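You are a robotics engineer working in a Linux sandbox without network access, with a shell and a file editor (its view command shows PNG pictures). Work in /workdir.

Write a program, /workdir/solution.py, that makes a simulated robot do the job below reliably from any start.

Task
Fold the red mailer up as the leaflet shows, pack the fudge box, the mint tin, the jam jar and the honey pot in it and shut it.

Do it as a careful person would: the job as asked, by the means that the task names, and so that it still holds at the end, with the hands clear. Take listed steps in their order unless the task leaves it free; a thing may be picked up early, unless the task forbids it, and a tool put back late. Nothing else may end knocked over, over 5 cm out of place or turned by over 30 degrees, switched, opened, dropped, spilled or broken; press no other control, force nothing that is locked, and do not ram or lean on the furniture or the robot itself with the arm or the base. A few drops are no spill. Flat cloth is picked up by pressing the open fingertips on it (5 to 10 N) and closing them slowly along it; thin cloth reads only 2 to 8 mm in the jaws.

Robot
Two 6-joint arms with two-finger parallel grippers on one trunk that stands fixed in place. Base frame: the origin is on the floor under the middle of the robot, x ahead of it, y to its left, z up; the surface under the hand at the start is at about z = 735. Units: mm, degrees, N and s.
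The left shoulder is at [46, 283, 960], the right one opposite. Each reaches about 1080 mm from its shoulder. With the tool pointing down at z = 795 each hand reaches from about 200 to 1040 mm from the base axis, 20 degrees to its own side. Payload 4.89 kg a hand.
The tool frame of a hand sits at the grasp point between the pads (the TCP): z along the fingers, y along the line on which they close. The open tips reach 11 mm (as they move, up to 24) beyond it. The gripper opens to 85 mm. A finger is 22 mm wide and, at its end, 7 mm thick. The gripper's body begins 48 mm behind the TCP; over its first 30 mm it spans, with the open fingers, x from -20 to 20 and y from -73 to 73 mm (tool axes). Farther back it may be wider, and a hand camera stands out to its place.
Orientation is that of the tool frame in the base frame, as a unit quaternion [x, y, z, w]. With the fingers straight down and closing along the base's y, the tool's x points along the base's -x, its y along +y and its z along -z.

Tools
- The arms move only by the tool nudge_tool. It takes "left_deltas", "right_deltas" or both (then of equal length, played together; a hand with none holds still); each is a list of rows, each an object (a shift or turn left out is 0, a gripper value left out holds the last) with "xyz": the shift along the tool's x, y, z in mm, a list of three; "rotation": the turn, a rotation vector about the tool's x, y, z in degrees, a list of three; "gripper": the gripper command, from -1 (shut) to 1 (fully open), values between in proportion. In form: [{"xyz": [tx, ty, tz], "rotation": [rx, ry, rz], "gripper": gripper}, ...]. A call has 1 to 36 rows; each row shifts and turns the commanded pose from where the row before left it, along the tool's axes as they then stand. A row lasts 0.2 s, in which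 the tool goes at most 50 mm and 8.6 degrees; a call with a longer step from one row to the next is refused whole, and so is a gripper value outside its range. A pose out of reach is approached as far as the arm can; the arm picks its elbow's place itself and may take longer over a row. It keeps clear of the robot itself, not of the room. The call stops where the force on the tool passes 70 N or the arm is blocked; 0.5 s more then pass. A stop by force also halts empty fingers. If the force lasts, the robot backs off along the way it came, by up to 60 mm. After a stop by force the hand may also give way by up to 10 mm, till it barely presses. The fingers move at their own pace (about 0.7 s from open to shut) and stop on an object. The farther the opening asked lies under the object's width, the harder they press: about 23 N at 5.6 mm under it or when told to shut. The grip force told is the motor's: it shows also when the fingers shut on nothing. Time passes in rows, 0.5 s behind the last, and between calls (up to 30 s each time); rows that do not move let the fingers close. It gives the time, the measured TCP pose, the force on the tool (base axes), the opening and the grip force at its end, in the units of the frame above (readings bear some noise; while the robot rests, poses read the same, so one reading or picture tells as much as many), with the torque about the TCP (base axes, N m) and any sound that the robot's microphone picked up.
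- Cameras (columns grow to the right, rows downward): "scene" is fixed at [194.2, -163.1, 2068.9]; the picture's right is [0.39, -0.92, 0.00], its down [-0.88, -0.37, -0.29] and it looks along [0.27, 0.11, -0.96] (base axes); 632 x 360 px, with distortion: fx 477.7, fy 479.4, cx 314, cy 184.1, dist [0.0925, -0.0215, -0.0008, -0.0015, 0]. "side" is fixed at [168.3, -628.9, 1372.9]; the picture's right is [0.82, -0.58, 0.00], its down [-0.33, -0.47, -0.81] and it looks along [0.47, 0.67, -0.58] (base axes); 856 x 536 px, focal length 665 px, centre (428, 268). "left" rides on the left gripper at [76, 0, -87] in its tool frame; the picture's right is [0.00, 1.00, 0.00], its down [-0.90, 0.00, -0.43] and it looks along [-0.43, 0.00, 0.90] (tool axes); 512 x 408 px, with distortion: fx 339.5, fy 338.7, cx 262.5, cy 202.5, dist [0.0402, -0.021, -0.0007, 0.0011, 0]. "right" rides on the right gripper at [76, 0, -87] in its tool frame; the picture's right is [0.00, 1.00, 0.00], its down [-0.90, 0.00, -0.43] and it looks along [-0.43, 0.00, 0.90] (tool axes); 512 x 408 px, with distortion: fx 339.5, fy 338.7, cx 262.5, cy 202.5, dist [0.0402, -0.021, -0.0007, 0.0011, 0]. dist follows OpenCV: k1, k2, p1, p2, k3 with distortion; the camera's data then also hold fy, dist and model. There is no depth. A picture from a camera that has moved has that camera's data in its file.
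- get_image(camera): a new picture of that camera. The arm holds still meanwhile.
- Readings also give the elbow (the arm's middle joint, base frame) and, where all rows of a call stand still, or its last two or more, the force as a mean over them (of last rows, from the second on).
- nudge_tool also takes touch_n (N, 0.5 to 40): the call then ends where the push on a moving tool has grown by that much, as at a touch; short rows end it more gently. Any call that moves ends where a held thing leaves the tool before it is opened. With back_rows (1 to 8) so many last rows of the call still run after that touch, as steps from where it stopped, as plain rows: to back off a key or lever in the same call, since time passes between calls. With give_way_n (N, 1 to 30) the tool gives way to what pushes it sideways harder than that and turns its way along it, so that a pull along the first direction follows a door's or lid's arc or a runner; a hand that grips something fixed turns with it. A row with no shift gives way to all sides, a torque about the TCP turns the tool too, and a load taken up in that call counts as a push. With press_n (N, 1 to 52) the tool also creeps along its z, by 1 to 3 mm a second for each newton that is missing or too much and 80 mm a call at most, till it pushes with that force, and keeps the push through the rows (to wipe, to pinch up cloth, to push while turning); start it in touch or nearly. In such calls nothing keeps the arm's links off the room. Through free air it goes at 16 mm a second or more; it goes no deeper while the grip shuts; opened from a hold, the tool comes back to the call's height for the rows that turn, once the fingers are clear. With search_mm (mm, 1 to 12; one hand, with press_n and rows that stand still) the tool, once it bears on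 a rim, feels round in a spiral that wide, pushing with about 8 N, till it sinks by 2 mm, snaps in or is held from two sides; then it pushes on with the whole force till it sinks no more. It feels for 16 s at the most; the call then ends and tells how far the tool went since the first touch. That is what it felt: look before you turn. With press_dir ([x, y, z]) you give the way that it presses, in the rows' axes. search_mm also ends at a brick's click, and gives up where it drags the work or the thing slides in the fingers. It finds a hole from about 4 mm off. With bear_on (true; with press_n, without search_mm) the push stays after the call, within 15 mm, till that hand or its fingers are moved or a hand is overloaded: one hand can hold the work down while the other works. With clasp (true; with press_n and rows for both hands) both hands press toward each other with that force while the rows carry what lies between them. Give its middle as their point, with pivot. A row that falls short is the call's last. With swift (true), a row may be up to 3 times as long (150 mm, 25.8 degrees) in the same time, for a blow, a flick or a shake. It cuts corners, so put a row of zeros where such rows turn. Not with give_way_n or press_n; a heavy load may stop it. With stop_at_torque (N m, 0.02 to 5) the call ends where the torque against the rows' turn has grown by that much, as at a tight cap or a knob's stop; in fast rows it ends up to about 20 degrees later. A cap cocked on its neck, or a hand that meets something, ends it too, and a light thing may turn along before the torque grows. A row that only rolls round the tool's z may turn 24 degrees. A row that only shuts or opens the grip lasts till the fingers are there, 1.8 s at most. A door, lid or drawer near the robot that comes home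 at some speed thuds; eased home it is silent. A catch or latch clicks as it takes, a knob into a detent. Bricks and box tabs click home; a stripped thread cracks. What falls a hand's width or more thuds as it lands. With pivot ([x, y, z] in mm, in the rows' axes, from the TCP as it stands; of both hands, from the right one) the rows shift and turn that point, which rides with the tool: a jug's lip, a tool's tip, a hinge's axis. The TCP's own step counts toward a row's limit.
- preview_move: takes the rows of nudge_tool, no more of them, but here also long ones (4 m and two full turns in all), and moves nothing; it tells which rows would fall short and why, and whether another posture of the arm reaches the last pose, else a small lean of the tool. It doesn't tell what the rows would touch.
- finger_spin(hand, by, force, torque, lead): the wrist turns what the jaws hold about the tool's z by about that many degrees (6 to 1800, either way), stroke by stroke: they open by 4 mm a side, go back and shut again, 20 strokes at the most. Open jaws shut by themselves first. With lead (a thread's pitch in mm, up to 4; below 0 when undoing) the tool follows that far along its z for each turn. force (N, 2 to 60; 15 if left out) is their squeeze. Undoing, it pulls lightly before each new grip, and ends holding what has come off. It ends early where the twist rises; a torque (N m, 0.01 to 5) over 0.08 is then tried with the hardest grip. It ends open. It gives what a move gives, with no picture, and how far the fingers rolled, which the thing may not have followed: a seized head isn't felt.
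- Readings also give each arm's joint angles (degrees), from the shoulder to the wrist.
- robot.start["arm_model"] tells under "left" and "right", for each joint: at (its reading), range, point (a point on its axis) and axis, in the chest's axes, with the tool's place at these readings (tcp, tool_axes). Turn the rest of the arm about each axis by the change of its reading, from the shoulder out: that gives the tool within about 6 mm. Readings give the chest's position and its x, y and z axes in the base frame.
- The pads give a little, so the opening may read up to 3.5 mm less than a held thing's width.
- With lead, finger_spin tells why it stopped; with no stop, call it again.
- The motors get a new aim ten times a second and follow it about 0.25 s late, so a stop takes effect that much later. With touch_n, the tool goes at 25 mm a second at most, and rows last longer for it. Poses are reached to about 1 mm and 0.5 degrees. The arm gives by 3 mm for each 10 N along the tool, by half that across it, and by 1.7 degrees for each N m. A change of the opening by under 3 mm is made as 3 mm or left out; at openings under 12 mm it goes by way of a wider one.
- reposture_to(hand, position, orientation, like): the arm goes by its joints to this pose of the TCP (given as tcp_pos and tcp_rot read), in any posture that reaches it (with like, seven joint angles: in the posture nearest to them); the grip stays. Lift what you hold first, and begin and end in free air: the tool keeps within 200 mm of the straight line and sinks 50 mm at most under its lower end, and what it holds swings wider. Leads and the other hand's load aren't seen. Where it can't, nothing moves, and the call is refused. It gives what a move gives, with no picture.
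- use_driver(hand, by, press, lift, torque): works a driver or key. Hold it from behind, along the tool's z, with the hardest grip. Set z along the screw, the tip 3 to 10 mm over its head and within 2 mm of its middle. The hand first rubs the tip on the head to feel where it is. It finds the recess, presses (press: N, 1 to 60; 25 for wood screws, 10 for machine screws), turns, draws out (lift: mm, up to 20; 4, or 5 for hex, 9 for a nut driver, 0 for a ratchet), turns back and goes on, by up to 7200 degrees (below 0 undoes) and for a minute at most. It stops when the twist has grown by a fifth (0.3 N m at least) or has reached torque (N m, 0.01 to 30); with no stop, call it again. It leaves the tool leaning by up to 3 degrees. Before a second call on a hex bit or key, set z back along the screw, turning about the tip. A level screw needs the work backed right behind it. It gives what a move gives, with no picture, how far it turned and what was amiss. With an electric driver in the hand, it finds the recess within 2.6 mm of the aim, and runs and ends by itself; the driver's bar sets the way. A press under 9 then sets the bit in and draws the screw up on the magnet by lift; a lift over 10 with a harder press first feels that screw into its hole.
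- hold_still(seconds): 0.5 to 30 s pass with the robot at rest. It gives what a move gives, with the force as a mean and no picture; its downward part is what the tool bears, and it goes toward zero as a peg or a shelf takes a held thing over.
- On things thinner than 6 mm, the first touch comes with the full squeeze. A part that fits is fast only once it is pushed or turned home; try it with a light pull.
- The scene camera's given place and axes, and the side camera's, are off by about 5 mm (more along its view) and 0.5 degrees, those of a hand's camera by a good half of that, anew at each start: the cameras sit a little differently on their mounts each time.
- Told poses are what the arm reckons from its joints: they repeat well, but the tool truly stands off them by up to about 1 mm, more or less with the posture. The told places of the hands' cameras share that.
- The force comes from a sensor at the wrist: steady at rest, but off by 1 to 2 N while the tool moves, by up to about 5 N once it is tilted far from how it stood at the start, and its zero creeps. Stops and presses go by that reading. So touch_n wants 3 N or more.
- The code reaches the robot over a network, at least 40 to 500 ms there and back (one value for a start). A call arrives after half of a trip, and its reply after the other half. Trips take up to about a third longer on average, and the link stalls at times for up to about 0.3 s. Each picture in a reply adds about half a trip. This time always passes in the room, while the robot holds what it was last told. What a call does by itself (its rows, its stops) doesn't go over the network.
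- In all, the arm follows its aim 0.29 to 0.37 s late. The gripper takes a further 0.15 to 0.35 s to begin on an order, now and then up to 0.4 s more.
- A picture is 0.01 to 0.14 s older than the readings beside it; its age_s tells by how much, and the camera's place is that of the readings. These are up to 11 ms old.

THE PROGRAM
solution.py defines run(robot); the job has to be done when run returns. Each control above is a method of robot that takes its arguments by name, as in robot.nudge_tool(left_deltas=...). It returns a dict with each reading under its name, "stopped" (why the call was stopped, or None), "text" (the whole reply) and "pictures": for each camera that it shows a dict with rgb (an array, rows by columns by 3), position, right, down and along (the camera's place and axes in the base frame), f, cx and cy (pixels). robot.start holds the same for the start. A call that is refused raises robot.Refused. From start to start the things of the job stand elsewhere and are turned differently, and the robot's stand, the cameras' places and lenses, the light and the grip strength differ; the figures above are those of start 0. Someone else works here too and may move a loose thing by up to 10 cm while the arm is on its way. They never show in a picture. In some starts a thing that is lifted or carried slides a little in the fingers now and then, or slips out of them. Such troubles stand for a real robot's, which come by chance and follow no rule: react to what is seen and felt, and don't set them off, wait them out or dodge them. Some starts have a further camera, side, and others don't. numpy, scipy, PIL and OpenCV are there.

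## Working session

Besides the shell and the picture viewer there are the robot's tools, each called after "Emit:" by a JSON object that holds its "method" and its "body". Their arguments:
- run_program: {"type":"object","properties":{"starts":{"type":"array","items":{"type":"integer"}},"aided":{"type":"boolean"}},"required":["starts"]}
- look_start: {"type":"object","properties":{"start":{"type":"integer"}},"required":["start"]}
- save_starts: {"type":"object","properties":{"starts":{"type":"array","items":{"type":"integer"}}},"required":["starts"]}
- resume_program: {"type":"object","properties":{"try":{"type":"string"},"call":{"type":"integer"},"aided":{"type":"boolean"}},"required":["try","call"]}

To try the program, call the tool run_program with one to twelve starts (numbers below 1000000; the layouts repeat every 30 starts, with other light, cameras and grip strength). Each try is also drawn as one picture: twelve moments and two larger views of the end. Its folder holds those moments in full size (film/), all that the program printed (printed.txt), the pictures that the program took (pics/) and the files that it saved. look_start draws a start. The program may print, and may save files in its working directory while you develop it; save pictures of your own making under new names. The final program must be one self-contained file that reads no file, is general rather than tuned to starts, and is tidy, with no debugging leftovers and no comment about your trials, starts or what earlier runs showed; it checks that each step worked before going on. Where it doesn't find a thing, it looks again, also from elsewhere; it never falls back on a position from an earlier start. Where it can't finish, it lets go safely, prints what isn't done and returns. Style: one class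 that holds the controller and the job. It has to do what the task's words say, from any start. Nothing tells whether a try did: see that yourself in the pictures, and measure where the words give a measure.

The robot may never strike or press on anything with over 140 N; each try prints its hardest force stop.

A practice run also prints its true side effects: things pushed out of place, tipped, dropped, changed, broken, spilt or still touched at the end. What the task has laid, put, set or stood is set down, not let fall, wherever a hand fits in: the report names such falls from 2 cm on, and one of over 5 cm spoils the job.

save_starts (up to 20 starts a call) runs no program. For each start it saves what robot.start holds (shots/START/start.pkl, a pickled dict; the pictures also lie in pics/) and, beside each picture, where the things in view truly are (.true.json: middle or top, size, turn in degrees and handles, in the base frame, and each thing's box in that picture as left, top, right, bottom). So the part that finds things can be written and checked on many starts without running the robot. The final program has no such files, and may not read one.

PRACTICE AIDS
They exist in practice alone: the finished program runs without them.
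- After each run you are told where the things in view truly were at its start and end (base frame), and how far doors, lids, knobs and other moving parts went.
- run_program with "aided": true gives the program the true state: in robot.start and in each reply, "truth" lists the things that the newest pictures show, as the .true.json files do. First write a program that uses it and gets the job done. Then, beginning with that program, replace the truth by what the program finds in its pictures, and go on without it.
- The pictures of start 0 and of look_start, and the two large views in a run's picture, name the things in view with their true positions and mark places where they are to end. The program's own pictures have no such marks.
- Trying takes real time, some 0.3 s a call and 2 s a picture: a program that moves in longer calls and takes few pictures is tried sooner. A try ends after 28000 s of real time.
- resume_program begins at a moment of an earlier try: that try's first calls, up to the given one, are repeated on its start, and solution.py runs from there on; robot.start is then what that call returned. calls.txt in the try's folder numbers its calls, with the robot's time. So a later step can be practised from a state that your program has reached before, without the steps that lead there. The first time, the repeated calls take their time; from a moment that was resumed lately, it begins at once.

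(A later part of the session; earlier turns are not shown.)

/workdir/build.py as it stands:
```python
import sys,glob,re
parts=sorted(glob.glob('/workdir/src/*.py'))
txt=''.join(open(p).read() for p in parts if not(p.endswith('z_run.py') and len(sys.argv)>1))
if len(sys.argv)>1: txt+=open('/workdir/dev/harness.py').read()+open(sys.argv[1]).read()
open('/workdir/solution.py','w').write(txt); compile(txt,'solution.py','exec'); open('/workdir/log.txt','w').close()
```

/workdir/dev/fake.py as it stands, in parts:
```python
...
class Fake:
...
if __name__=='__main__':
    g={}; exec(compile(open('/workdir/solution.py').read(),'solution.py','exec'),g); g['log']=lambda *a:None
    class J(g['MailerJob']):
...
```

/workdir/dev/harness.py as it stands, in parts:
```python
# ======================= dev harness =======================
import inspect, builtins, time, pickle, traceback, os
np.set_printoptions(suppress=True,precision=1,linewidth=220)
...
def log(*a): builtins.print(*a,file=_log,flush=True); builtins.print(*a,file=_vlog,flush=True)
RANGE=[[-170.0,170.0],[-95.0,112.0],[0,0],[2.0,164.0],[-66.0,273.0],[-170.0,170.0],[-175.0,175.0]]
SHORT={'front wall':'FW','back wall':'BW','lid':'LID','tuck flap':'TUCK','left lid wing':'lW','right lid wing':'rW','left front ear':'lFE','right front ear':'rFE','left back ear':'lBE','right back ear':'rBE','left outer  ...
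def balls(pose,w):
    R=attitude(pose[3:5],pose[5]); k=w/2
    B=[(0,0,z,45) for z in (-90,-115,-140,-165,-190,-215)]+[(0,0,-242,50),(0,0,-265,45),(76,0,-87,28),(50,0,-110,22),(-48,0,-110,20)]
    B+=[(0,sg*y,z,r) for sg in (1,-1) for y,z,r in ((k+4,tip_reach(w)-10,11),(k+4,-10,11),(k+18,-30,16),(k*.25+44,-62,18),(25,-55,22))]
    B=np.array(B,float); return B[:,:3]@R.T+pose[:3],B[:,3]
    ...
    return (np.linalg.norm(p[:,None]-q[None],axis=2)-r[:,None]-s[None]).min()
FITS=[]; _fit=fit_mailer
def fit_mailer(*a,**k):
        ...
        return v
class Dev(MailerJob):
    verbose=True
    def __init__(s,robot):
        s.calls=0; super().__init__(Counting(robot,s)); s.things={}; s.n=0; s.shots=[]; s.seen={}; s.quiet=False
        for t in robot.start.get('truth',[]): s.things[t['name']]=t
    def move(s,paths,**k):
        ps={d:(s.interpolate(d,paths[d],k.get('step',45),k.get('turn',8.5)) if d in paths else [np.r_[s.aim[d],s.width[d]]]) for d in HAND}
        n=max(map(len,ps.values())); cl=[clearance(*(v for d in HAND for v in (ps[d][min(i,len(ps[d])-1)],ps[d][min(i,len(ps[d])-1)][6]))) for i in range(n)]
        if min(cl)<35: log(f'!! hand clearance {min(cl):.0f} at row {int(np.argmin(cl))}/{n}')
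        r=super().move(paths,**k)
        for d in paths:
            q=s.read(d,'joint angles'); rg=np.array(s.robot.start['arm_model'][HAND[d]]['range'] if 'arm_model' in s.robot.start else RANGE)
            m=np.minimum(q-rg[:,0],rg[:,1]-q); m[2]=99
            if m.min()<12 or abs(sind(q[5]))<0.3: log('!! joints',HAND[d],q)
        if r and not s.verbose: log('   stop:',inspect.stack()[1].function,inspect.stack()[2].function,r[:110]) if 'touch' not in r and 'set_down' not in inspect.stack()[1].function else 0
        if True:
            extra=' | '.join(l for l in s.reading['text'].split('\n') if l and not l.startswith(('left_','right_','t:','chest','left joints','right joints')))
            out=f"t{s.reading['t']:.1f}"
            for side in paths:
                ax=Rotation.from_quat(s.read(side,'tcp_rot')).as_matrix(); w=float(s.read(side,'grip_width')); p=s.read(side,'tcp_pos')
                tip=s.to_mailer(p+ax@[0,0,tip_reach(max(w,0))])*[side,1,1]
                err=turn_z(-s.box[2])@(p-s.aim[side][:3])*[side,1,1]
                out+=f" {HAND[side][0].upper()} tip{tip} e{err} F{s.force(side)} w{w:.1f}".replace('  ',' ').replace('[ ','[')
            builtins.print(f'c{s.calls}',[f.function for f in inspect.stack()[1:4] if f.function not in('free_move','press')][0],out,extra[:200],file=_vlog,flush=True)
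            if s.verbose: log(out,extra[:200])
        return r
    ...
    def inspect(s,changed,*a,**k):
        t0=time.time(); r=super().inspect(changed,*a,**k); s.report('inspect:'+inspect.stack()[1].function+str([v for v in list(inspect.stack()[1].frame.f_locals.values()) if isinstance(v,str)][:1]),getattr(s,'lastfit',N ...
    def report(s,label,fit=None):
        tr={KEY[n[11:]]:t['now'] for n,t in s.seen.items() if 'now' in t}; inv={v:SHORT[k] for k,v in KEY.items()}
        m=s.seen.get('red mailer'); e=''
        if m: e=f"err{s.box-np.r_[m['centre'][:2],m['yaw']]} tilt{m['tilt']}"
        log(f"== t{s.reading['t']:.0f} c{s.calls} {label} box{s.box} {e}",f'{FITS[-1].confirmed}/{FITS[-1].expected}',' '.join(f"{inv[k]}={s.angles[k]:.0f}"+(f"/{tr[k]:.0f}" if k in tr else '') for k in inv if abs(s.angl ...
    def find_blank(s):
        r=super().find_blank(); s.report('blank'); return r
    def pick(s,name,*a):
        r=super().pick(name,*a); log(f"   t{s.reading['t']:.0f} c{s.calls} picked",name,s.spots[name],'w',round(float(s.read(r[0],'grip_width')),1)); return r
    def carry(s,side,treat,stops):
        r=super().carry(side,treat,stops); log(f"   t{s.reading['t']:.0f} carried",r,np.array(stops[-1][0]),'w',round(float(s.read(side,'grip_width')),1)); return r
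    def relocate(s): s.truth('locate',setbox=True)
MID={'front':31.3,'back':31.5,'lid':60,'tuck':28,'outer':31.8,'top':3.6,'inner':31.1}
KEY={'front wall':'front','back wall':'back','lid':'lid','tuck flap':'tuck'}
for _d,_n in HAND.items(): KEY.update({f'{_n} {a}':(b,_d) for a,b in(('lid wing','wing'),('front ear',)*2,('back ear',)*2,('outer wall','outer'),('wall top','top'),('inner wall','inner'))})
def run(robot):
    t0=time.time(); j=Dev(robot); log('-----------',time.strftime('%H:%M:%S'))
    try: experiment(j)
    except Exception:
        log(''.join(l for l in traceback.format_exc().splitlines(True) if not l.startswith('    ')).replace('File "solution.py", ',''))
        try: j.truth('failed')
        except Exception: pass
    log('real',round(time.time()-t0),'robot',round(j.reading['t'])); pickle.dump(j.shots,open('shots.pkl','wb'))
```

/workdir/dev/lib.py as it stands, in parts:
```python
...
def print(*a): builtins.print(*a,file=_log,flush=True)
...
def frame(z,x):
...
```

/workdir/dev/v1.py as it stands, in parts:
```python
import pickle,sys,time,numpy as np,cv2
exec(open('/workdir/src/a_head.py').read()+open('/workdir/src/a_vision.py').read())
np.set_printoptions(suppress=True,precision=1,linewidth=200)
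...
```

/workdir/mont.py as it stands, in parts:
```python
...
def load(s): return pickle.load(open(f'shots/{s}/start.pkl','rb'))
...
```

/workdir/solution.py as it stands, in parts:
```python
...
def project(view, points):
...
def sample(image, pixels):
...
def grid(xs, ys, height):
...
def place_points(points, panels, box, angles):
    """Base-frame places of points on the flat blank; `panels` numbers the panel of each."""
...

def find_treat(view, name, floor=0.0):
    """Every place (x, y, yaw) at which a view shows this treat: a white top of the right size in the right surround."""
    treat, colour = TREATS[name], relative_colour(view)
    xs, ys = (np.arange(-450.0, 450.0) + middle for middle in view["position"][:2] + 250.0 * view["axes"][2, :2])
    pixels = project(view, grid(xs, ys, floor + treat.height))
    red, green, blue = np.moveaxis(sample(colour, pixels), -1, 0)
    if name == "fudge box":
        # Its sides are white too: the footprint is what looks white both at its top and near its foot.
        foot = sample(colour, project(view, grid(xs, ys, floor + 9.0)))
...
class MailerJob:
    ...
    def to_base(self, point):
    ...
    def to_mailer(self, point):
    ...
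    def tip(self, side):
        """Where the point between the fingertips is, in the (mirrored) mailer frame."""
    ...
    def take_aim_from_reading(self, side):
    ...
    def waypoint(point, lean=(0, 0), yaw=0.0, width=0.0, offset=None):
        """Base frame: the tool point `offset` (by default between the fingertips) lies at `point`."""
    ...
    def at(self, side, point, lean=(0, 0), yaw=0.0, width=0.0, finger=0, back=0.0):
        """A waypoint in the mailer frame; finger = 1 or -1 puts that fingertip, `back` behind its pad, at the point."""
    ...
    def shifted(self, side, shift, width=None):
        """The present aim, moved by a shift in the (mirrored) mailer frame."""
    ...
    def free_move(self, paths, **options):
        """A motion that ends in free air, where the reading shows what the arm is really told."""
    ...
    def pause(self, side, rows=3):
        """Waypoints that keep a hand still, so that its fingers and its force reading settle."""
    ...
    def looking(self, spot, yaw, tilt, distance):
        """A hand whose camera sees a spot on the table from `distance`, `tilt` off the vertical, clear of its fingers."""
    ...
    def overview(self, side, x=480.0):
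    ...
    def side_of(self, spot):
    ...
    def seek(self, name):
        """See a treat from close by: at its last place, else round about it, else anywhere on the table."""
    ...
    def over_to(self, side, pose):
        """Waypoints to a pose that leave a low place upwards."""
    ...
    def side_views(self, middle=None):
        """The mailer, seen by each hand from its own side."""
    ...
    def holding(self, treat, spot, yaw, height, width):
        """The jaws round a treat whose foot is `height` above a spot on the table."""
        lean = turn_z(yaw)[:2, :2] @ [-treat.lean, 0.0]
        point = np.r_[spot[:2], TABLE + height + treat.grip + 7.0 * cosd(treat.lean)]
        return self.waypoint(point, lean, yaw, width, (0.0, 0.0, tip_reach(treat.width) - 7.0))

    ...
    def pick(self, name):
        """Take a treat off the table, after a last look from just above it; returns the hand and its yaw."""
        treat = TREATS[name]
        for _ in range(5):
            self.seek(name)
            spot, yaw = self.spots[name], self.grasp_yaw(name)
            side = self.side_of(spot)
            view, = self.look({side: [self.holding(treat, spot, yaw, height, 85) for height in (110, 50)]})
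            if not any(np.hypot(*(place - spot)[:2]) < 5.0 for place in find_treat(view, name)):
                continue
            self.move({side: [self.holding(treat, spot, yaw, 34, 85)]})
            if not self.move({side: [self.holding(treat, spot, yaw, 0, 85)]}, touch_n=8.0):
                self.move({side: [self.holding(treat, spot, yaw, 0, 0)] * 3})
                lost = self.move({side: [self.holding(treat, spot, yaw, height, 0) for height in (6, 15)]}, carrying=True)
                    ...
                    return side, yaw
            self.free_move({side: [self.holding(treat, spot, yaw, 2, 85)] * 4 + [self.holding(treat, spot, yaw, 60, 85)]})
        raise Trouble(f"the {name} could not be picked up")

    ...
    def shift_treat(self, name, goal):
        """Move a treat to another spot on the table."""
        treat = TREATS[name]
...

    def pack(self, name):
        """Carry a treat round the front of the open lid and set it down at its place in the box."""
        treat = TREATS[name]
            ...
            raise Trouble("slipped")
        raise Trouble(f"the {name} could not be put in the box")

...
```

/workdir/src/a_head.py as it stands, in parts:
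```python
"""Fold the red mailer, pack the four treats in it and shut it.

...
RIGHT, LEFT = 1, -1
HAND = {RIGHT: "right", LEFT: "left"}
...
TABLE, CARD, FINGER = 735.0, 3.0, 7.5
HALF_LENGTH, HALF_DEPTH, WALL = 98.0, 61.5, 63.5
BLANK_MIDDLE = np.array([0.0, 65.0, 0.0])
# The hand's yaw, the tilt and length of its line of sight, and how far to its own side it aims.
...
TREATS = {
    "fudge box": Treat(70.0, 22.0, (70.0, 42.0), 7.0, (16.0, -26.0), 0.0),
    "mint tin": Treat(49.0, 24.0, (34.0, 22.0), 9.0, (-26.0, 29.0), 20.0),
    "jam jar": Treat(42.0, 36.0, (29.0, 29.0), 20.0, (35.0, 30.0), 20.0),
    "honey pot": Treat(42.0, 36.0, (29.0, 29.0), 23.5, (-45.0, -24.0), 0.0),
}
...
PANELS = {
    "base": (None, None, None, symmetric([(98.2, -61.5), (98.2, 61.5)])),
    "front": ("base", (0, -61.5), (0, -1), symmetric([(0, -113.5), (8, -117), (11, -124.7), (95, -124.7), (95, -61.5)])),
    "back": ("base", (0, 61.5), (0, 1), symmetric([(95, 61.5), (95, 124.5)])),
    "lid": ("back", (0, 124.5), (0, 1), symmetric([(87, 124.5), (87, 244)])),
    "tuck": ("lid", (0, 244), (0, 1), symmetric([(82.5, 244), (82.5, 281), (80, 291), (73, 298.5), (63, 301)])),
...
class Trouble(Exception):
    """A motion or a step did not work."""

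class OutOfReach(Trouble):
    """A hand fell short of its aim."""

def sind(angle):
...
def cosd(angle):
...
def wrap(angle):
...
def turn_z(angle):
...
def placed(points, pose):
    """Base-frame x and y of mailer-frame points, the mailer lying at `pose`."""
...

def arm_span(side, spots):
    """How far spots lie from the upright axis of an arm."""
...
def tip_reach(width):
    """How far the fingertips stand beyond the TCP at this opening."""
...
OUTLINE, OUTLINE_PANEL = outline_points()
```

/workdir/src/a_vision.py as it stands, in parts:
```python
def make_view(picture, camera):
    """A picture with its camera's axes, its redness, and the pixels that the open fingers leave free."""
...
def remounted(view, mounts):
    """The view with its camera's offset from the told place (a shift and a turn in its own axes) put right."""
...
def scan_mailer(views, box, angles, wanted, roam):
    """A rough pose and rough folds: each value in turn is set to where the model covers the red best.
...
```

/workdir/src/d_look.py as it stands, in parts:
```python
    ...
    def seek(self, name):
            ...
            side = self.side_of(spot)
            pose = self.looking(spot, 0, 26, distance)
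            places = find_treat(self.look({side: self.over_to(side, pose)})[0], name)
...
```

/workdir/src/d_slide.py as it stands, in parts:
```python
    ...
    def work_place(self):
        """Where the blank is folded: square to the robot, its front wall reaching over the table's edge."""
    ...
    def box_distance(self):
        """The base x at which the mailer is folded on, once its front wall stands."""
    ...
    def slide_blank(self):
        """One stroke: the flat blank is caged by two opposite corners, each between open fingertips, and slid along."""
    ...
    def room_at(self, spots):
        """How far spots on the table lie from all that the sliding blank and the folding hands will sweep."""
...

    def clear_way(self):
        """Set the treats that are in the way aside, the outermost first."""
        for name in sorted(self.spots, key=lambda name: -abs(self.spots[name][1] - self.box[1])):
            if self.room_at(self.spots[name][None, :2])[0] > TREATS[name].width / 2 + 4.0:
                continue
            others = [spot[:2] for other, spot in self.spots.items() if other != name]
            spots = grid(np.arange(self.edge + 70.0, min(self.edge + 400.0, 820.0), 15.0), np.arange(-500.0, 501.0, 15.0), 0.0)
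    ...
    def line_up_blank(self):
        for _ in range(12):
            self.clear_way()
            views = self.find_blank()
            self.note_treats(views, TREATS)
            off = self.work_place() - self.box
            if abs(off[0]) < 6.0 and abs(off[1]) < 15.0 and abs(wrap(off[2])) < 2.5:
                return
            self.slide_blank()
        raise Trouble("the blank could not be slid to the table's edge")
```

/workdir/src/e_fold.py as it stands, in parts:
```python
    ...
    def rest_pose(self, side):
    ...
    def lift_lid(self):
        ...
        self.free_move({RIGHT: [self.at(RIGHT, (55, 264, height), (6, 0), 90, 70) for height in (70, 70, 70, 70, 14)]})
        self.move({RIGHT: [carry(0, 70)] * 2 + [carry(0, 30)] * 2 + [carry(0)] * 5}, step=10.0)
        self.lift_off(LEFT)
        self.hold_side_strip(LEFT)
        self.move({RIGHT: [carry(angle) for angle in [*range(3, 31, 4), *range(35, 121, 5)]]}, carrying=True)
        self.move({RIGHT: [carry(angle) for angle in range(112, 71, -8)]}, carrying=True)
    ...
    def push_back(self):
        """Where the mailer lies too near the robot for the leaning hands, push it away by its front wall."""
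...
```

```bash
cd /workdir && cat > src/f_pack.py <<'E'

    # ---------------------------------------------------------------- packing

    def holding(self, treat, spot, yaw, height, width):
        """The jaws round a treat whose foot is `height` above a spot on the table."""
        lean = turn_z(yaw)[:2, :2] @ [-treat.lean, 0.0]
        point = np.r_[spot[:2], TABLE + height + treat.grip + 7.0 * cosd(treat.lean)]
        return self.waypoint(point, lean, yaw, width, (0.0, 0.0, tip_reach(treat.width) - 7.0))

    def holds(self, side, treat):
        return abs(self.read(side, "grip_width") - treat.width + 1.5) < 5.5

    def grasp_yaw(self, name, treat):
        """The yaw that keeps the hand clear of other treats, of the mailer's walls and of the arm's own shoulder."""
        spot = self.spots[name]
        side = self.side_of(spot)
        card = place_points(OUTLINE[:, :3], OUTLINE_PANEL, self.box, self.angles)
        neighbours = np.reshape([other[:2] for key, other in self.spots.items() if key != name], (-1, 2))

        def room(yaw):
            pose = np.r_[spot[:2], yaw]
            fingers, body = placed([(0, 48), (0, -48)], pose), placed([(0, 70), (0, -70), (-85, 0), (-130 * sind(treat.lean) - 85, 0)], pose)
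            return min(0.0, gap(fingers, neighbours) - 70.0, gap(body, card[card[:, 2] > TABLE + 20.0, :2]) - 35.0,
                       arm_span(side, placed((-265.0 * sind(treat.lean), 0), pose)) - 330.0) - 0.05 * abs(yaw - side * 5.0)

        yaws = wrap(spot[2] + np.array([-90.0, 90.0])) if name == "fudge box" else np.arange(-120.0, 121.0, 15.0)
        return max((yaw for yaw in yaws if abs(yaw) < 140.0), key=room)

    def pick(self, name, treat):
        """Take a treat off the table, after a last look from just above it; returns the hand and its yaw."""
        for _ in range(5):
            self.seek(name)
            spot, yaw = self.spots[name], self.grasp_yaw(name, treat)
            side = self.side_of(spot)
            view, = self.look({side: [self.holding(treat, spot, yaw, height, 85) for height in (110, 50)]})
            if not any(np.hypot(*(place - spot)[:2]) < 5.0 for place in find_treat(view, name)):
                continue
            self.move({side: [self.holding(treat, spot, yaw, 34, 85)]})
            if not self.move({side: [self.holding(treat, spot, yaw, 0, 85)]}, touch_n=8.0):
                self.move({side: [self.holding(treat, spot, yaw, 0, 0)] * 3})
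                lost = self.move({side: [self.holding(treat, spot, yaw, height, 0) for height in (6, 15)]}, carrying=True)
                if not lost and self.holds(side, treat):
                    return side, yaw
            self.free_move({side: [self.shifted(side, (0, 0, 0), 85)] * 4 + [self.holding(treat, spot, yaw, 60, 85)]})
        raise Trouble(f"the {name} could not be picked up")

    def set_down(self, side, treat, spot, yaw, floor):
        """Lower a treat till it stands, open the fingers a little and lift them off it."""
        self.move({side: [self.holding(treat, spot, yaw, floor - 1.5, 0)]}, step=5.0, carrying=True, touch_n=5.0)
        self.free_move({side: [self.shifted(side, (0, 0, 0), treat.width + 8)] * 2})
        self.free_move({side: [self.holding(treat, spot, yaw, height, treat.width + 8) for height in (20, 45, 75)]})

    def carry(self, name, treat, side, stops, floor):
        """Carry a treat through (spot, yaw, height) stops and set it down; notes where it was last in the fingers."""
        try:
            lost = self.move({side: [self.holding(treat, *stop, 0) for stop in stops]}, carrying=True)
            spot, yaw, _ = stops[-1]
        except Trouble:
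            lost, spot, yaw = None, self.aim[side][:2], self.aim[side][5]
        if lost or not self.holds(side, treat):
            print(f"The {name} slipped out of the fingers.")
            spot = self.aim[side][:2]
            self.free_move({side: [self.shifted(side, (0, 0, 60), treat.width + 8)]})
        else:
            self.set_down(side, treat, spot, yaw, floor)
        self.spots[name] = np.r_[spot, yaw + 90.0]

    def shift_treat(self, name, goal):
        """Move a treat to another spot on the table."""
        treat = TREATS[name]._replace(lean=0.0)
        side, yaw = self.pick(name, treat)
        self.carry(name, treat, side, [(self.spots[name], yaw, 48), (goal, 0, 48), (goal, 0, 48), (goal, 0, 15)], 0.0)
        self.free_move({side: self.over_to(side, self.overview(side))})

    def look_inside(self, side):
        """The points of the box's floor (mailer frame) that something stands on."""
        view, = self.look({side: [self.rest_pose(side)] * bool(abs(self.tip(side)[0]) > 70.0)
                           + [self.at(side, (30, -30, 170), (0, -10), 0, 85), self.looking(self.box[:2], 0, 12, 380)]})
        self.box = fit_mailer([view], self.box, self.angles).box
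        points = grid(np.arange(-84.0, 85.0), np.arange(-52.0, 53.0), 24.0) - [0.0, 0.0, TABLE]
        covered = np.uint8(sample(view["red"], project(view, points @ turn_z(self.box[2]).T + self.to_base(np.zeros(3)))) < 0)
        self.free_move({side: [self.at(side, (210, -20, 280), (0, 0), 0, 85), self.rest_pose(side)]})
        return points[cv2.morphologyEx(covered, cv2.MORPH_OPEN, np.ones((9, 9))) > 0, :2]

    def free_place(self, name, covered):
        """The treat with its own place in the box or, where another has come to lie there, the nearest free one."""
        def cost(treat):
            x, y = np.abs(covered - treat.place).T
            return (np.sum(np.hypot(x, y) < treat.width / 2) + 0.2 * np.sum((x < treat.width / 2 + 10.0) & (y < 11.0))
                    + 5.0 * np.hypot(*np.subtract(treat.place, own.place)))

        own = TREATS[name]
        shifts = np.linspace(-1.0, 1.0, 31) * (66.0 - own.width / 2)
        return min([own] + [own._replace(place=(x, y), lean=lean) for x in shifts for y, lean in ((-25.0, 0.0), (30.0, 20.0))], key=cost)

    def put_in(self, name, treat):
        """Carry a treat round the front of the open lid and set it down at its place in the box."""
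        side, yaw = self.pick(name, treat)
        start, along = self.to_mailer(np.r_[self.spots[name][:2], 0.0]), self.box[2] + 90.0
        out, gate, wall, inside, place = placed([(side * max(side * start[0], 230.0), start[1]), (side * 230.0, -15.0),
                                                 (side * 190.0, -15.0), (treat.place[0], -15.0), treat.place], self.box)
        self.carry(name, treat, side, [(self.spots[name], yaw, 48), (out, yaw, 48), (gate, along, 48), (wall, along, 88),
                                       (inside, along, 88), (place, along, 70), (place, along, 70), (place, along, 45),
                                       (place, along, CARD + 20)], CARD)

    def pack(self):
        """Pack the treats one by one; each counts as packed once more of the box's floor is seen to be covered."""
        covered = np.zeros((0, 2))
        for name in TREATS:
            for _ in range(4):
                side, before = self.side_of(self.spots[name]), len(covered)
                self.attempt(self.put_in, name, self.free_place(name, covered))
                covered = self.look_inside(side)
                if len(covered) > before + 400:
                    del self.spots[name]
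                    break
            else:
                raise Trouble(f"the {name} could not be put in the box")
E
cat > src/h_job.py <<'E'

    # ---------------------------------------------------------------- the job

    def back_off(self):
        """Open the fingers a little, draw both hands back and up, and take them to their own sides."""
        for side in HAND:
            self.take_aim_from_reading(side)
            self.width[side] = min(self.read(side, "grip_width") + 12.0, 85.0)
        with suppress(Trouble):
            self.free_move({side: self.pause(side, 4) + [np.r_[self.aim[side], 0, 0, 45, self.width[side]]] for side in HAND}, step=15.0)
        with suppress(Trouble):
            self.free_move({side: [self.shifted(side, (0, 0, max(TABLE + 275.0 - self.aim[side][2], 0.0)))] for side in HAND}, step=30.0)
        with suppress(Trouble):
            self.free_move({side: [self.overview(side)] for side in HAND})

    def attempt(self, action, *arguments):
        """Run an action; if it runs into trouble, get the hands clear so that the result can be looked at."""
        try:
            action(*arguments)
        except Trouble as trouble:
            print(f"Backing off: {trouble}")
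            self.back_off()

    def achieve(self, wanted, action, *arguments):
        """Do a folding step, look at the result, and repeat it until the folds stand within their `wanted` ranges."""
        for _ in range(3):
            self.attempt(action, *arguments)
            self.inspect(wanted)
            if all(low <= self.angles[name] <= high for name, (low, high) in wanted.items()):
                return
        raise Trouble("the card did not stay folded")

    def fold_long_walls(self):
        upright, flat = (68.0, 108.0), (-45.0, 30.0)
        self.achieve({"back": upright, "lid": (-20, 20), "tuck": (-20, 70), **{("back ear", side): flat for side in HAND}},
                     self.fold_back_wall)
        self.achieve({"front": upright, **{("front ear", side): flat for side in HAND}}, self.fold_front_wall)
        self.push_back()

    def fold_all_ears(self):
        for side in (RIGHT, LEFT):
            self.achieve({(ear, side): (70, 120) for ear in ("back ear", "front ear")}, self.fold_ears, side)

    def fold_side_walls(self):
        for side in (LEFT, RIGHT):
            self.achieve({("outer", side): (80, 100), ("top", side): (65, 115), ("inner", side): (65, 115)}, self.fold_side, side)

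    def shut(self):
        self.inspect({})
        for side in (RIGHT, LEFT):
            self.achieve({("wing", side): (70, 115)}, self.fold_wing, side)
        self.achieve({"lid": (84, 96), "tuck": (75, 105)}, self.shut_lid)

    def work(self):
        steps = [("finding the mailer and the treats", self.find_things), ("lining the blank up", self.line_up_blank),
                 ("folding up the back and front walls", self.fold_long_walls), ("folding the ears in", self.fold_all_ears),
                 ("rolling the side walls", self.fold_side_walls), ("packing the treats", self.pack), ("shutting the lid", self.shut)]
        for number, (_, step) in enumerate(steps):
            try:
                step()
            except (Trouble, self.robot.Refused) as trouble:
                print(f"Stopped: {trouble}. Not done: {'; '.join(what for what, _ in steps[number:])}.")
                self.back_off()
                return
        print("The mailer is folded, packed and shut.")
E
cat > src/z_run.py <<'E'


def run(robot):
    MailerJob(robot).work()
E
python3 - <<'E'
def sub(f,a,b,n=1):
    s=open(f).read(); assert s.count(a)>=1,(f,a); open(f,'w').write(s.replace(a,b) if n==0 else s.replace(a,b,n))
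sub('src/a_head.py','''def arm_span(side, spots):''','''def gap(points, others):
    """The least distance between two sets of points."""
    return np.linalg.norm(points[:, None] - others[None], axis=2).min(initial=np.inf)


def arm_span(side, spots):''')
sub('src/e_fold.py','''[carry(0)] * 5}, step=10.0)
''','''[carry(0)] * 5}, step=10.0)
        if self.read(RIGHT, "grip_width") < 1.2:
            raise Trouble("the fingers missed the tuck flap")
''')
sub('src/d_slide.py','''            self.clear_way()
            views = self.find_blank()
            self.note_treats(views, TREATS)
            off = self.work_place() - self.box
            if abs(off[0]) < 6.0 and abs(off[1]) < 15.0 and abs(wrap(off[2])) < 2.5:
                return
            self.slide_blank()
''','''            self.attempt(self.clear_way)
            self.note_treats(self.find_blank(), TREATS)
            if self.treats_in_way():
                continue
            off = self.work_place() - self.box
            if abs(off[0]) < 6.0 and abs(off[1]) < 15.0 and abs(wrap(off[2])) < 2.5:
                return
            self.attempt(self.slide_blank)
''')
sub('src/d_slide.py','''    def clear_way(self):
        """Set the treats that are in the way aside, the outermost first."""
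        for name in sorted(self.spots, key=lambda name: -abs(self.spots[name][1] - self.box[1])):
            if self.room_at(self.spots[name][None, :2])[0] > TREATS[name].width / 2 + 4.0:
                continue
''','''    def treats_in_way(self):
        return [name for name, spot in self.spots.items() if self.room_at(spot[None, :2])[0] < TREATS[name].width / 2 + 4.0]

    def clear_way(self):
        """Set the treats that are in the way aside, the outermost first."""
        for name in sorted(self.treats_in_way(), key=lambda name: -abs(self.spots[name][1] - self.box[1])):
''')
s=open('dev/harness.py').read()
a=s.index('    def pick(s,name'); b=s.index('    def relocate')
s=s[:a]+'''    def pick(s,name,*a):
        r=super().pick(name,*a); t=s.things.get(name,{}); log(f"   t{s.reading['t']:.0f} c{s.calls} picked",name,s.spots[name],'true',t.get('centre'),'yaw',round(r[1]),'w',round(float(s.read(r[0],'grip_width')),1)); return r
    def look_inside(s,side):
        r=super().look_inside(side); log(f"   t{s.reading['t']:.0f} c{s.calls} inside",len(r),s.box,[(n[:4],s.to_mailer(np.array(t['centre'])).round().tolist(),t.get('tilt')) for n,t in s.seen.items() if n in TREATS]); return r
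    def free_place(s,name,c):
        r=super().free_place(name,c)
        if r!=TREATS[name]: log('   free_place',name,r.place)
        return r
    def attempt(s,action,*a):
        def act(*a):
            try: action(*a)
            except Trouble:
                log(f'!! c{s.calls}',' > '.join(f.name for f in traceback.extract_tb(sys.exc_info()[2])[1:] if f.name not in('move','free_move'))); raise
        return super().attempt(act,*a)
'''+s[b:]
s=s.replace('import inspect, builtins,','import sys, inspect, builtins,').replace("RANGE=[[","def print(*a): log('>>',*a)\nRANGE=[[",1)
s=s.replace("inspect.stack()[1].function+str([v for v in list(inspect.stack()[1].frame.f_locals.values()) if isinstance(v,str)][:1])","getattr(inspect.stack()[1].frame.f_locals.get('action'),'__name__',inspect.stack()[1].function)")
open('dev/harness.py','w').write(s)
E
cat > dev/f2.py <<'E'
"""Kinematic run of the whole job on the saved layouts: python3 dev/f2.py starts..."""
import sys,json,glob; sys.path.insert(0,'dev')
from fake import *
g={}; exec(compile(open('/workdir/solution.py').read(),'solution.py','exec'),g)
EDGE={0:383,1:334,2:436,3:433,4:333,5:482,6:384,7:287,8:383,9:435,10:436,11:335,12:382,13:384,14:334,15:283,16:384,17:283,18:334,19:435,20:434,21:334,22:483,23:478,24:434,25:282,26:483,27:434,28:334,29:483}
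class J(g['MailerJob']):
    def look(s,paths):
        try: s.free_move({d:p+p[-1:] for d,p in paths.items()})
        except g['OutOfReach']: pass
        return [None]*len(paths)
    def find_blank(s): s.strokes+=1; return s.side_views(g['BLANK_MIDDLE'])
    def note_treats(s,*a): pass
    def inspect(s,w):
        s.side_views([0,-15.,0]); s.angles.update({k:np.mean(v) for k,v in w.items()})
    def holds(s,*a): return True
    def touch_down(s,*a): pass
    def seat_tabs(s,side):
        try: super().seat_tabs(side)
        except g['Trouble']: s.move({side:[s.at(side,(94.3,14,10),(0,-38),0,14)]})
    def force(s,side): return np.array([19,-19 if s.angles['back']>45 else 19,40.])
    def read(s,side,n): return np.array(3.) if n=='grip_width' and s.reading[g['HAND'][side]+'_'+n]<3 else super().read(side,n)
    def shift_treat(s,n,goal): print('   shift',n,s.spots[n][:2].round(),goal.round()); super().shift_treat(n,goal)
    def look_inside(s,side):
        side_=side; s.look({side: [s.rest_pose(side)] * bool(abs(s.tip(side)[0]) > 70.0)+ [s.at(side, (30, -30, 170), (0, -10), 0, 85), s.looking(s.box[:2], 0, 12, 380)]})
        s.free_move({side: [s.at(side, (210, -20, 280), (0, 0), 0, 85), s.rest_pose(side)]}); s.cov+=500; return np.full((s.cov,2),999.)
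g['fit_mailer']=lambda v,b,a,*r,**k:g['Fit'](b,a,{},np.ones(1),np.ones(1))
full='full' in sys.argv; rng=np.random.default_rng(int(sys.argv[sys.argv.index('jig')-1]) if 'jig' in sys.argv else 0)
for st in (map(int,sys.argv[1].split(',')) if sys.argv[1]!='all' else range(30)):
    T={}
    for f in glob.glob(f'shots/{st}/**/*.true.json',recursive=True):
        d=json.load(open(f))
        for t in (d if isinstance(d,list) else d.get('things',d.get('truth',[]))): T[t['name']]=t
    j=J(Fake()); j.strokes=j.cov=0; j.edge=EDGE[st]; j.leaflet=j.edge+474; j.box=np.r_[T['red mailer']['centre'][:2],T['red mailer']['yaw']].astype(float)
    j.spots={n:np.r_[T[n]['centre'][:2],T[n].get('yaw',0)].astype(float) for n in g['TREATS']}
    g['find_treat']=lambda v,n,*a:[j.spots[n]]
    print('start',st,'edge',j.edge,j.box)
    try:
        j.move({d:[j.overview(d)] for d in(1,-1)}); j.line_up_blank(); print('   strokes',j.strokes-1)
        if full: j.fold_long_walls(); j.fold_all_ears(); j.fold_side_walls()
        else:
            j.box[0]=j.box_distance(); j.angles.update({k:90. for k in j.angles if k not in('base','lid','tuck') and k[0]!='wing'}); j.inspect({})
        if 'jig' in sys.argv:
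            for n in j.spots:
                a=rng.uniform(0,6.28); p=j.spots[n]+[100*np.cos(a),100*np.sin(a),0]
                if p[0]>j.edge+40 and abs(p[1]-j.box[1])>140: j.spots[n]=p
        j.pack()
        if full: j.shut()
    except g['Trouble'] as e: print('   TROUBLE',e)
E
python3 build.py && time python3 dev/f2.py all 2>&1 | cut -c1-170 | head -150
```

```text
start 0 edge 383 [537. -25. -55.]
   shift fudge box [ 611. -328.] [ 618. -410.]
   shift honey pot [602. 253.] [603. 400.]
   shift mint tin [ 505. -269.] [ 498. -410.]
   strokes 1
start 1 edge 334 [ 500. -107.  -62.]
   shift jam jar [480. 255.] [479. 400.]
   shift honey pot [672. 173.] [689. 280.]
   strokes 1
   ['look:8', 'seek:590', 'pick:1013'] {'right trunk x': 142}
   ['look:8', 'pick:1016', 'put_in:1079'] {'right trunk x': 151}
   ['look:8', 'seek:590', 'pick:1013'] {'left trunk x': 160}
   ['look:8', 'pick:1016', 'put_in:1079'] {'left trunk x': 160, 'left j3': 15}
   ['pick:1019', 'put_in:1079', 'attempt:1179'] {'left j3': 14}
   ['pick:1020', 'put_in:1079', 'attempt:1179'] {'left j3': 14}
   ['pick:1021', 'put_in:1079', 'attempt:1179'] {'left j3': 14}
   ['pick:1022', 'put_in:1079', 'attempt:1179'] {'left j3': 14}
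   ['carry:1037', 'put_in:1083', 'attempt:1179'] {'left j3': 15}
start 2 edge 436 [613.  68. -81.]
   shift fudge box [ 650. -288.] [ 701. -305.]
   shift honey pot [487. 344.] [506. 385.]
   shift mint tin [ 505. -169.] [ 506. -425.]
   strokes 1
start 3 edge 433 [675. -59.   0.]
   shift honey pot [701. 291.] [698. 325.]
   shift jam jar [535. 239.] [533. 385.]
   shift fudge box [ 763. -297.] [ 818. -335.]
   strokes 2
start 4 edge 333 [673. -16.  59.]
   shift honey pot [533. 309.] [538. 400.]
   shift jam jar [433. 235.] [463. 490.]
   strokes 3
   ['look:8', 'seek:590', 'pick:1013'] {'right trunk x': 148}
   ['look:8', 'pick:1016', 'put_in:1079'] {'right trunk x': 162}
   ['look:8', 'seek:590', 'pick:1013'] {'left trunk x': 134}
   ['look:8', 'pick:1016', 'put_in:1079'] {'left trunk x': 135}
   ['pick:1019', 'put_in:1079', 'attempt:1179'] {'left trunk x': 160}
   ['pick:1020', 'put_in:1079', 'attempt:1179'] {'left trunk x': 169}
   ['pick:1021', 'put_in:1079', 'attempt:1179'] {'left trunk x': 169}
   ['pick:1022', 'put_in:1079', 'attempt:1179'] {'left trunk x': 165}
   ['carry:1037', 'put_in:1083', 'attempt:1179'] {'left trunk x': 156}
start 5 edge 482 [635. -77. -58.]
   shift jam jar [627. 256.] [627. 355.]
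   shift honey pot [610. 177.] [747. 250.]
   strokes 1
start 6 edge 384 [542.  92. -78.]
   shift fudge box [ 472. -282.] [ 484. -410.]
   shift jam jar [788. 281.] [769. 325.]
   strokes 1
   ['look:8', 'seek:590', 'pick:1013'] {'right trunk x': 164}
start 7 edge 287 [498.  -9.  30.]
   shift honey pot [603. 355.] [522. 400.]
   shift mint tin [ 455. -291.] [ 477. -410.]
   ['look:8', 'seek:590', 'pick:1013'] {'right trunk x': 168}
   shift fudge box [ 586. -204.] [ 672. -305.]
   strokes 3
   ['look:8', 'seek:590', 'pick:1013'] {'right trunk x': 156}
   ['look:8', 'pick:1016', 'put_in:1079'] {'right trunk x': 156, 'right j3': 14}
   ['pick:1019', 'put_in:1079', 'attempt:1179'] {'right j3': 14}
   ['pick:1020', 'put_in:1079', 'attempt:1179'] {'right j3': 13}
   ['pick:1021', 'put_in:1079', 'attempt:1179'] {'right j3': 13}
   ['pick:1022', 'put_in:1079', 'attempt:1179'] {'right j3': 13}
   ['carry:1037', 'put_in:1083', 'attempt:1179'] {'right j3': 14}
start 8 edge 383 [634. -87. -23.]
   shift honey pot [509. 289.] [513. 400.]
   shift mint tin [ 758. -290.] [ 768. -350.]
   strokes 2
   ['look:8', 'seek:590', 'pick:1013'] {'right trunk x': 115}
   ['look:8', 'pick:1016', 'put_in:1079'] {'right trunk x': 124}
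start 9 edge 435 [649.  21. -42.]
   shift mint tin [ 599. -370.] [ 595. -425.]
   shift jam jar [594. 328.] [520. 385.]
   shift fudge box [ 500. -192.] [ 700. -380.]
   strokes 1
start 10 edge 436 [ 665.   45. -160.]
   shift fudge box [ 634. -293.] [ 701. -380.]
   shift mint tin [ 516. -197.] [ 521. -425.]
   shift jam jar [507. 243.] [506. 370.]
   strokes 2
start 11 edge 335 [ 490.   -7. -120.]
   shift fudge box [ 703. -290.] [ 705. -335.]
   shift mint tin [ 458. -264.] [ 480. -410.]
   shift honey pot [628. 238.] [690. 295.]
   shift jam jar [430. 208.] [480. 400.]
   strokes 1
   ['look:8', 'seek:590', 'pick:1013'] {'right trunk x': 159}
   ['look:8', 'pick:1016', 'put_in:1079'] {'right trunk x': 160, 'right j3': 15}
   ['pick:1019', 'put_in:1079', 'attempt:1179'] {'right j3': 14}
   ['pick:1020', 'put_in:1079', 'attempt:1179'] {'right j3': 14}
   ['pick:1021', 'put_in:1079', 'attempt:1179'] {'right j3': 14}
   ['pick:1022', 'put_in:1079', 'attempt:1179'] {'right j3': 14}
   ['carry:1037', 'put_in:1083', 'attempt:1179'] {'right j3': 15}
   ['look:8', 'seek:590', 'pick:1013'] {'left trunk x': 161}
   ['look:8', 'pick:1016', 'put_in:1079'] {'left trunk x': 162, 'left j3': 15}
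   ['pick:1019', 'put_in:1079', 'attempt:1179'] {'left j3': 14}
   ['pick:1020', 'put_in:1079', 'attempt:1179'] {'left j3': 13}
   ['pick:1021', 'put_in:1079', 'attempt:1179'] {'left j3': 13}
   ['pick:1022', 'put_in:1079', 'attempt:1179'] {'left j3': 14}
   ['carry:1037', 'put_in:1083', 'attempt:1179'] {'left j3': 15}
start 12 edge 382 [547. -91. -13.]
   shift jam jar [701. 261.] [722. 325.]
   shift honey pot [554. 241.] [557. 400.]
   shift mint tin [ 729. -276.] [ 752. -320.]
   strokes 2
start 13 edge 384 [ 646.   82. -174.]
   shift fudge box [ 471. -294.] [ 484. -410.]
   shift mint tin [ 457. -109.] [ 694. -335.]
   strokes 2
   ['look:8', 'seek:590', 'pick:1013'] {'right trunk x': 164}
start 14 edge 334 [ 553. -126.    8.]
   shift jam jar [480. 210.] [689. 325.]
   shift mint tin [ 581. -334.] [ 554. -410.]
   strokes 2
start 15 edge 283 [ 468.  -28. -119.]
   shift jam jar [423. 309.] [473. 400.]
   ['look:8', 'seek:590', 'pick:1013'] {'left trunk x': 125}
   ['look:8', 'pick:1016', 'shift_treat:1052'] {'left trunk x': 167}
   shift fudge box [ 649. -363.] [ 653. -410.]
   shift honey pot [624. 281.] [668. 280.]
   shift mint tin [ 644. -280.] [ 533. -410.]
   ['slide_blank:693', 'attempt:1179', 'line_up_blank:727'] {'left j3': 15, 'left trunk x': 170}
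   strokes 1
   ['look:8', 'seek:590', 'pick:1013'] {'left trunk x': 154}
   ['look:8', 'pick:1016', 'put_in:1079'] {'left trunk x': 154}
   ['pick:1019', 'put_in:1079', 'attempt:1179'] {'left j3': 15}
   ['pick:1020', 'put_in:1079', 'attempt:1179'] {'left j3': 14}
   ['pick:1021', 'put_in:1079', 'attempt:1179'] {'left j3': 14}
   ['pick:1022', 'put_in:1079', 'attempt:1179'] {'left j3': 14}
start 16 edge 384 [558.  51. -82.]
   shift fudge box [ 451. -223.] [ 484. -410.]
   shift mint tin [ 655. -218.] [ 694. -290.]
   shift jam jar [443. 316.] [469. 400.]
   ['look:8', 'seek:590', 'pick:1013'] {'left trunk x': 145}
   shift honey pot [731. 262.] [724. 295.]
   strokes 1
   ['look:8', 'seek:590', 'pick:1013'] {'right trunk x': 164}
   ['look:8', 'seek:590', 'pick:1013'] {'left trunk x': 149}
   ['look:8', 'pick:1016', 'put_in:1079'] {'left trunk x': 149, 'left j3': 15}
   ['pick:1019', 'put_in:1079', 'attempt:1179'] {'left j3': 14}
   ['pick:1020', 'put_in:1079', 'attempt:1179'] {'left j3': 13}
   ['pick:1021', 'put_in:1079', 'attempt:1179'] {'left j3': 13}
   ['pick:1022', 'put_in:1079', 'attempt:1179'] {'left j3': 13}
   ['carry:1037', 'put_in:1083', 'attempt:1179'] {'left j3': 15}
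start 17 edge 283 [484. -23. -87.]
   shift honey pot [472. 334.] [473. 400.]
   ['look:8', 'seek:590', 'pick:1013'] {'left trunk x': 170}
   shift fudge box [ 399. -291.] [ 563. -410.]
   ['look:8', 'seek:590', 'pick:1013'] {'right trunk x': 108}
   ['look:8', 'pick:1016', 'shift_treat:1052'] {'right trunk x': 129}
   shift jam jar [398. 224.] [593. 400.]
real	0m26.725s
user	0m26.710s
sys	0m0.061s
```

```bash
cd /workdir && python3 - <<'E'
def sub(f,a,b,n=1):
    s=open(f).read(); assert s.count(a)>=1,(f,a); open(f,'w').write(s.replace(a,b) if n==0 else s.replace(a,b,n))
sub('src/d_look.py','pose = self.looking(spot, 0, 26, distance)','pose = self.looking(spot, side * np.interp(arm_span(side, spot) - distance / 2, [270, 330], [90, 0]), 26, distance)')
sub('src/f_pack.py','pose)) - 330.0)','pose)) - 375.0)')
E
python3 build.py && python3 dev/f2.py all 2>&1 | cut -c1-150 | grep -v "shift .*\]$" | awk '/^start/{printf "\n%s %s:",$2,$4;next} /strokes/{printf " s%s",$2;next} {printf "\n%s",$0}' | head -90
```

```text
0 383: s1
1 334: s1
2 436: s1
3 433: s2
4 333: s3
5 482: s1
6 384: s1
7 287: s3
8 383: s2
9 435: s1
10 436: s2
11 335: s1
12 382: s2
13 384: s2
14 334: s2
15 283:
   ['slide_blank:693', 'attempt:1179', 'line_up_blank:727'] {'left j3': 15, 'left trunk x': 170} s1
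16 384: s1
17 283:
   ['look:8', 'seek:590', 'pick:1013'] {'right trunk x': 159}
   ['look:8', 'pick:1016', 'shift_treat:1052'] {'right trunk x': 161}
   ['slide_blank:693', 'attempt:1179', 'line_up_blank:727'] {'right j3': 15, 'right trunk x': 170} s1
18 334: s4
19 435: s2
20 434: s1
21 334: s1
22 483: s1
23 478: s1
24 434: s1
25 282:
   ['look:8', 'seek:590', 'pick:1013'] {'left trunk x': 164}
   ['look:8', 'pick:1016', 'shift_treat:1052'] {'left trunk x': 166}
   ['slide_blank:693', 'attempt:1179', 'line_up_blank:727'] {'left j3': 15, 'left trunk x': 169} s1
26 483: s3
27 434: s1
28 334: s2
29 483: s1
```

```bash
cd /workdir && python3 dev/f2.py 25,1,0,3,29 full 2>&1 | cut -c1-150 | grep -v "shift .*\]$"; echo JIG; python3 dev/f2.py all 1 jig 2>&1 | cut -c1-150 | grep -E "SHORT|TROUBLE|arms|table|j[0-9]': -?[0-9][,}]|Back" | head -30
```

```text
start 25 edge 282 [ 426.  -87. -104.]
   ['look:8', 'seek:590', 'pick:1013'] {'left trunk x': 164}
   ['look:8', 'pick:1016', 'shift_treat:1052'] {'left trunk x': 166}
   ['slide_blank:693', 'attempt:1179', 'line_up_blank:727'] {'left j3': 15, 'left trunk x': 169}
   strokes 1
   ['hold:735', 'hold_side_strip:739', 'lift_lid:826'] {'left j3': 13}
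   ['hold:736', 'hold_side_strip:739', 'lift_lid:826'] {'left j3': 13}
   ['let_go:752', 'fold_back_wall:846', 'attempt:1179'] {'left j3': 13}
   ['fold_front_wall:857', 'attempt:1179', 'achieve:1187'] {'right trunk x': 135}
   ['raise_edge:785', 'fold_front_wall:858', 'attempt:1179'] {'right trunk x': 134}
   ['raise_edge:789', 'fold_front_wall:858', 'attempt:1179'] {'right trunk x': 138}
   ['raise_edge:799', 'fold_front_wall:858', 'attempt:1179'] {'right trunk x': 138}
   ['fold_front_wall:859', 'attempt:1179', 'achieve:1187'] {'right trunk x': 146}
   ['hold:735', 'hold_side_strip:739', 'fold_front_wall:863'] {'left j3': 13}
   ['hold:736', 'hold_side_strip:739', 'fold_front_wall:863'] {'left j3': 13}
   ['crease:806', 'fold_front_wall:864', 'attempt:1179'] {'right trunk x': 148}
   ['fold_front_wall:865', 'attempt:1179', 'achieve:1187'] {'right trunk x': 166}
   ['fold_front_wall:866', 'attempt:1179', 'achieve:1187'] {'right trunk x': 162}
   ['let_go:752', 'fold_front_wall:867', 'attempt:1179'] {'left j3': 13}
   ['push_back:876', 'fold_long_walls:1198'] {'right trunk x': 141}
   ['push_back:877', 'fold_long_walls:1198'] {'right trunk x': 149}
start 1 edge 334 [ 500. -107.  -62.]
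   strokes 1
start 0 edge 383 [537. -25. -55.]
   strokes 1
   ['crease_tuck:1132', 'shut_lid:1157', 'attempt:1179'] {'left trunk x': 163}
   ['tuck_in:1146', 'shut_lid:1158', 'attempt:1179'] {'left trunk x': 162}
start 3 edge 433 [675. -59.   0.]
   strokes 2
start 29 edge 483 [ 627.  -70. -105.]
   strokes 1
   ['fold_back_wall:842', 'attempt:1179', 'achieve:1187'] {'right j3': 15}
JIG
```

```bash
cd /workdir && cat > dev/v2.py <<'E'
"""Offline inspect on recorded views: v2.py run_start..."""
import pickle,sys,numpy as np,time
exec(open('src/a_head.py').read()+open('src/a_vision.py').read()); np.set_printoptions(suppress=True,precision=1)
h=open('dev/harness.py').read(); exec(h[h.index('SHORT='):h.index('def balls')]); exec(h[h.index('KEY='):h.index('def run(')])
inv={v:SHORT[k] for k,v in KEY.items()}
up,flat=(68,108),(-45,30)
W=[{"back": up, "lid": (-20, 20), "tuck": (-20, 70), **{("back ear", s): flat for s in HAND}},{"front": up, **{("front ear", s): flat for s in HAND}},'pb']+[{(e,s):(70,120) for e in("back ear","front ear")} for s in(1,-1)]+[{("outer",s):(80,100),("top",s):(65,115),("inner",s):(65,115)} for s in(-1,1)]+[{}]+[{("wing",s):(70,115)} for s in(1,-1)]+[{"lid":(84,96),"tuck":(75,105)}]
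for r in sys.argv[1:]:
    S=[s for s in pickle.load(open(f'runs/{r}/shots.pkl','rb')) if 'inspect' in s['who']]; ang=dict.fromkeys(PANELS,0.); ws=[w for w in W if w!='pb' or any('push_back' in s['who'] for s in S)]
    for a,b,w in zip(S[::2],S[1::2],ws):
        w={} if w=='pb' else w; t0=time.time()
        views=[remounted(make_view(s['pic'],s['camera']),s['mounts']) for s in(a,b)]
        loose=[n for n in PANELS if n in w or abs(ang[n])>1]; tr={KEY[t['name'][11:]]:t['now'] for s in(a,b) for t in s['truth'] if 'now' in t}
        f=fit_mailer(views,*scan_mailer(views,a['box'],ang,w,0),loose); t1=time.time()
        g=fit_mailer(views,*scan_mailer(views,a['box']+[70,-65,12],ang,w,120),loose); ang=f.angles
        print(f'{t1-t0:.1f}s {time.time()-t1:.1f}s',f.box,g.box-f.box,f.confirmed,f.expected,' '.join(f"{inv[k]}={ang[k]:.0f}"+(f"/{tr[k]:.0f}" if k in tr else '') for k in inv if k in w or k in('lid','tuck','back')))
E
python3 dev/v2.py 060_start1 060_start7
```

```text
0.7s 1.7s [437.9  -0.3 -89.7] [-0.  0. -0.] [203 202] [214 215] BW=87 LID=6/2 TUCK=4/4 rBE=-21/-23 lBE=-23/-23
0.6s 1.3s [446.3   0.5 -88.2] [ 0.  -0.1 -0. ] [136 171] [224 222] FW=89 BW=81 LID=17/1 TUCK=-4/4 rFE=-17/-17 lFE=-17/-17
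0.1s 0.7s [513.    2.8 -87.8] [0. 0. 0.] [149 151] [209 210] BW=82 LID=9/1 TUCK=1/4
0.4s 1.1s [513.7   2.5 -87.9] [-0. -0. -0.] [219 212] [229 222] BW=85 LID=3/1 TUCK=1/4 rFE=94/93 rBE=94/96
0.4s 1.1s [515.1   2.3 -88.4] [ 0. -0. -0.] [214 206] [229 219] BW=84 LID=3/1 TUCK=1/4 lFE=98/94 lBE=93/96
0.5s 1.3s [514.9   0.2 -88.9] [ 0.3  0.  -0.1] [189 148] [207 207] BW=91 LID=3/1 TUCK=1/4 lO=88/90 lT=90/87 lI=89/92
0.5s 1.3s [517.3  -0.2 -89.5] [ 0.1  0.1 -0. ] [144 158] [162 168] BW=85 LID=9/0 TUCK=1/4 rO=89/90 rT=94/88 rI=92/92
0.1s 0.7s [517.4  -0.6 -89.2] [ 0.1  0.9 -0.4] [177 137] [223 151] BW=86 LID=8/0 TUCK=1/4
0.3s 1.1s [517.1  -1.3 -89.6] [-0. -0. -0.] [216 160] [229 169] BW=87 LID=3/-1 TUCK=1/4 rW=91/93
0.3s 0.9s [517.1  -1.1 -89.5] [ 0. -0.  0.] [201 202] [211 219] BW=87 LID=2/-1 TUCK=1/4 lW=90/92
0.4s 1.1s [518.4   0.3 -89.6] [ 0.  0. -0.] [236 231] [241 234] BW=89 LID=111 TUCK=92
0.7s 1.6s [390.7  -0.1 -90.3] [ 0. -0. -0.] [195 207] [204 217] BW=90 LID=1/2 TUCK=3/4 rBE=-21/-20 lBE=-21/-20
0.5s 1.3s [399.4   0.9 -88.8] [ 0. -0.  0.] [167 173] [206 209] FW=89 BW=88 LID=1/1 TUCK=14/4 rFE=-17/-17 lFE=-18/-17
0.1s 0.8s [511.1   2.8 -88.9] [ 0.  0. -0.] [172 175] [229 217] BW=81 LID=1/1 TUCK=32/4
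0.4s 1.1s [511.6   2.7 -88.9] [-0. -0. -0.] [165 174] [245 235] BW=82 LID=1/1 TUCK=32/4 rFE=97/96 rBE=94/97
0.4s 1.1s [513.3   2.3 -89.6] [ 0. -0.  0.] [184 183] [233 233] BW=85 LID=1/0 TUCK=25/4 lFE=99/96 lBE=93/96
0.5s 1.3s [512.4   0.1 -90.7] [-0. -0.  0.] [240 169] [270 206] BW=92 LID=1/1 TUCK=5/4 lO=89/90 lT=96/86 lI=90/93
0.5s 1.3s [514.2   0.2 -92.1] [-0.  -0.1 -0. ] [167 176] [169 189] BW=90 LID=1/-0 TUCK=3/4 rO=89/90 rT=94/86 rI=93
0.1s 0.7s [514.4  -0.1 -92.2] [-0. -0. -0.] [168 184] [188 188] BW=90 LID=1/-0 TUCK=3/4
0.3s 0.9s [512.8  -0.7 -91.3] [-0.  -0.1  0. ] [210 199] [219 202] BW=88 LID=1/-1 TUCK=3/4 rW=90/93
0.3s 0.9s [513.5  -0.7 -91.3] [ 0. -0. -0.] [208 208] [214 212] BW=88 LID=1/-1 TUCK=3/4 lW=92/92
0.4s 1.1s [514.8   0.2 -91.4] [-0. -0.  0.] [237 214] [238 217] BW=89 LID=111 TUCK=89
```

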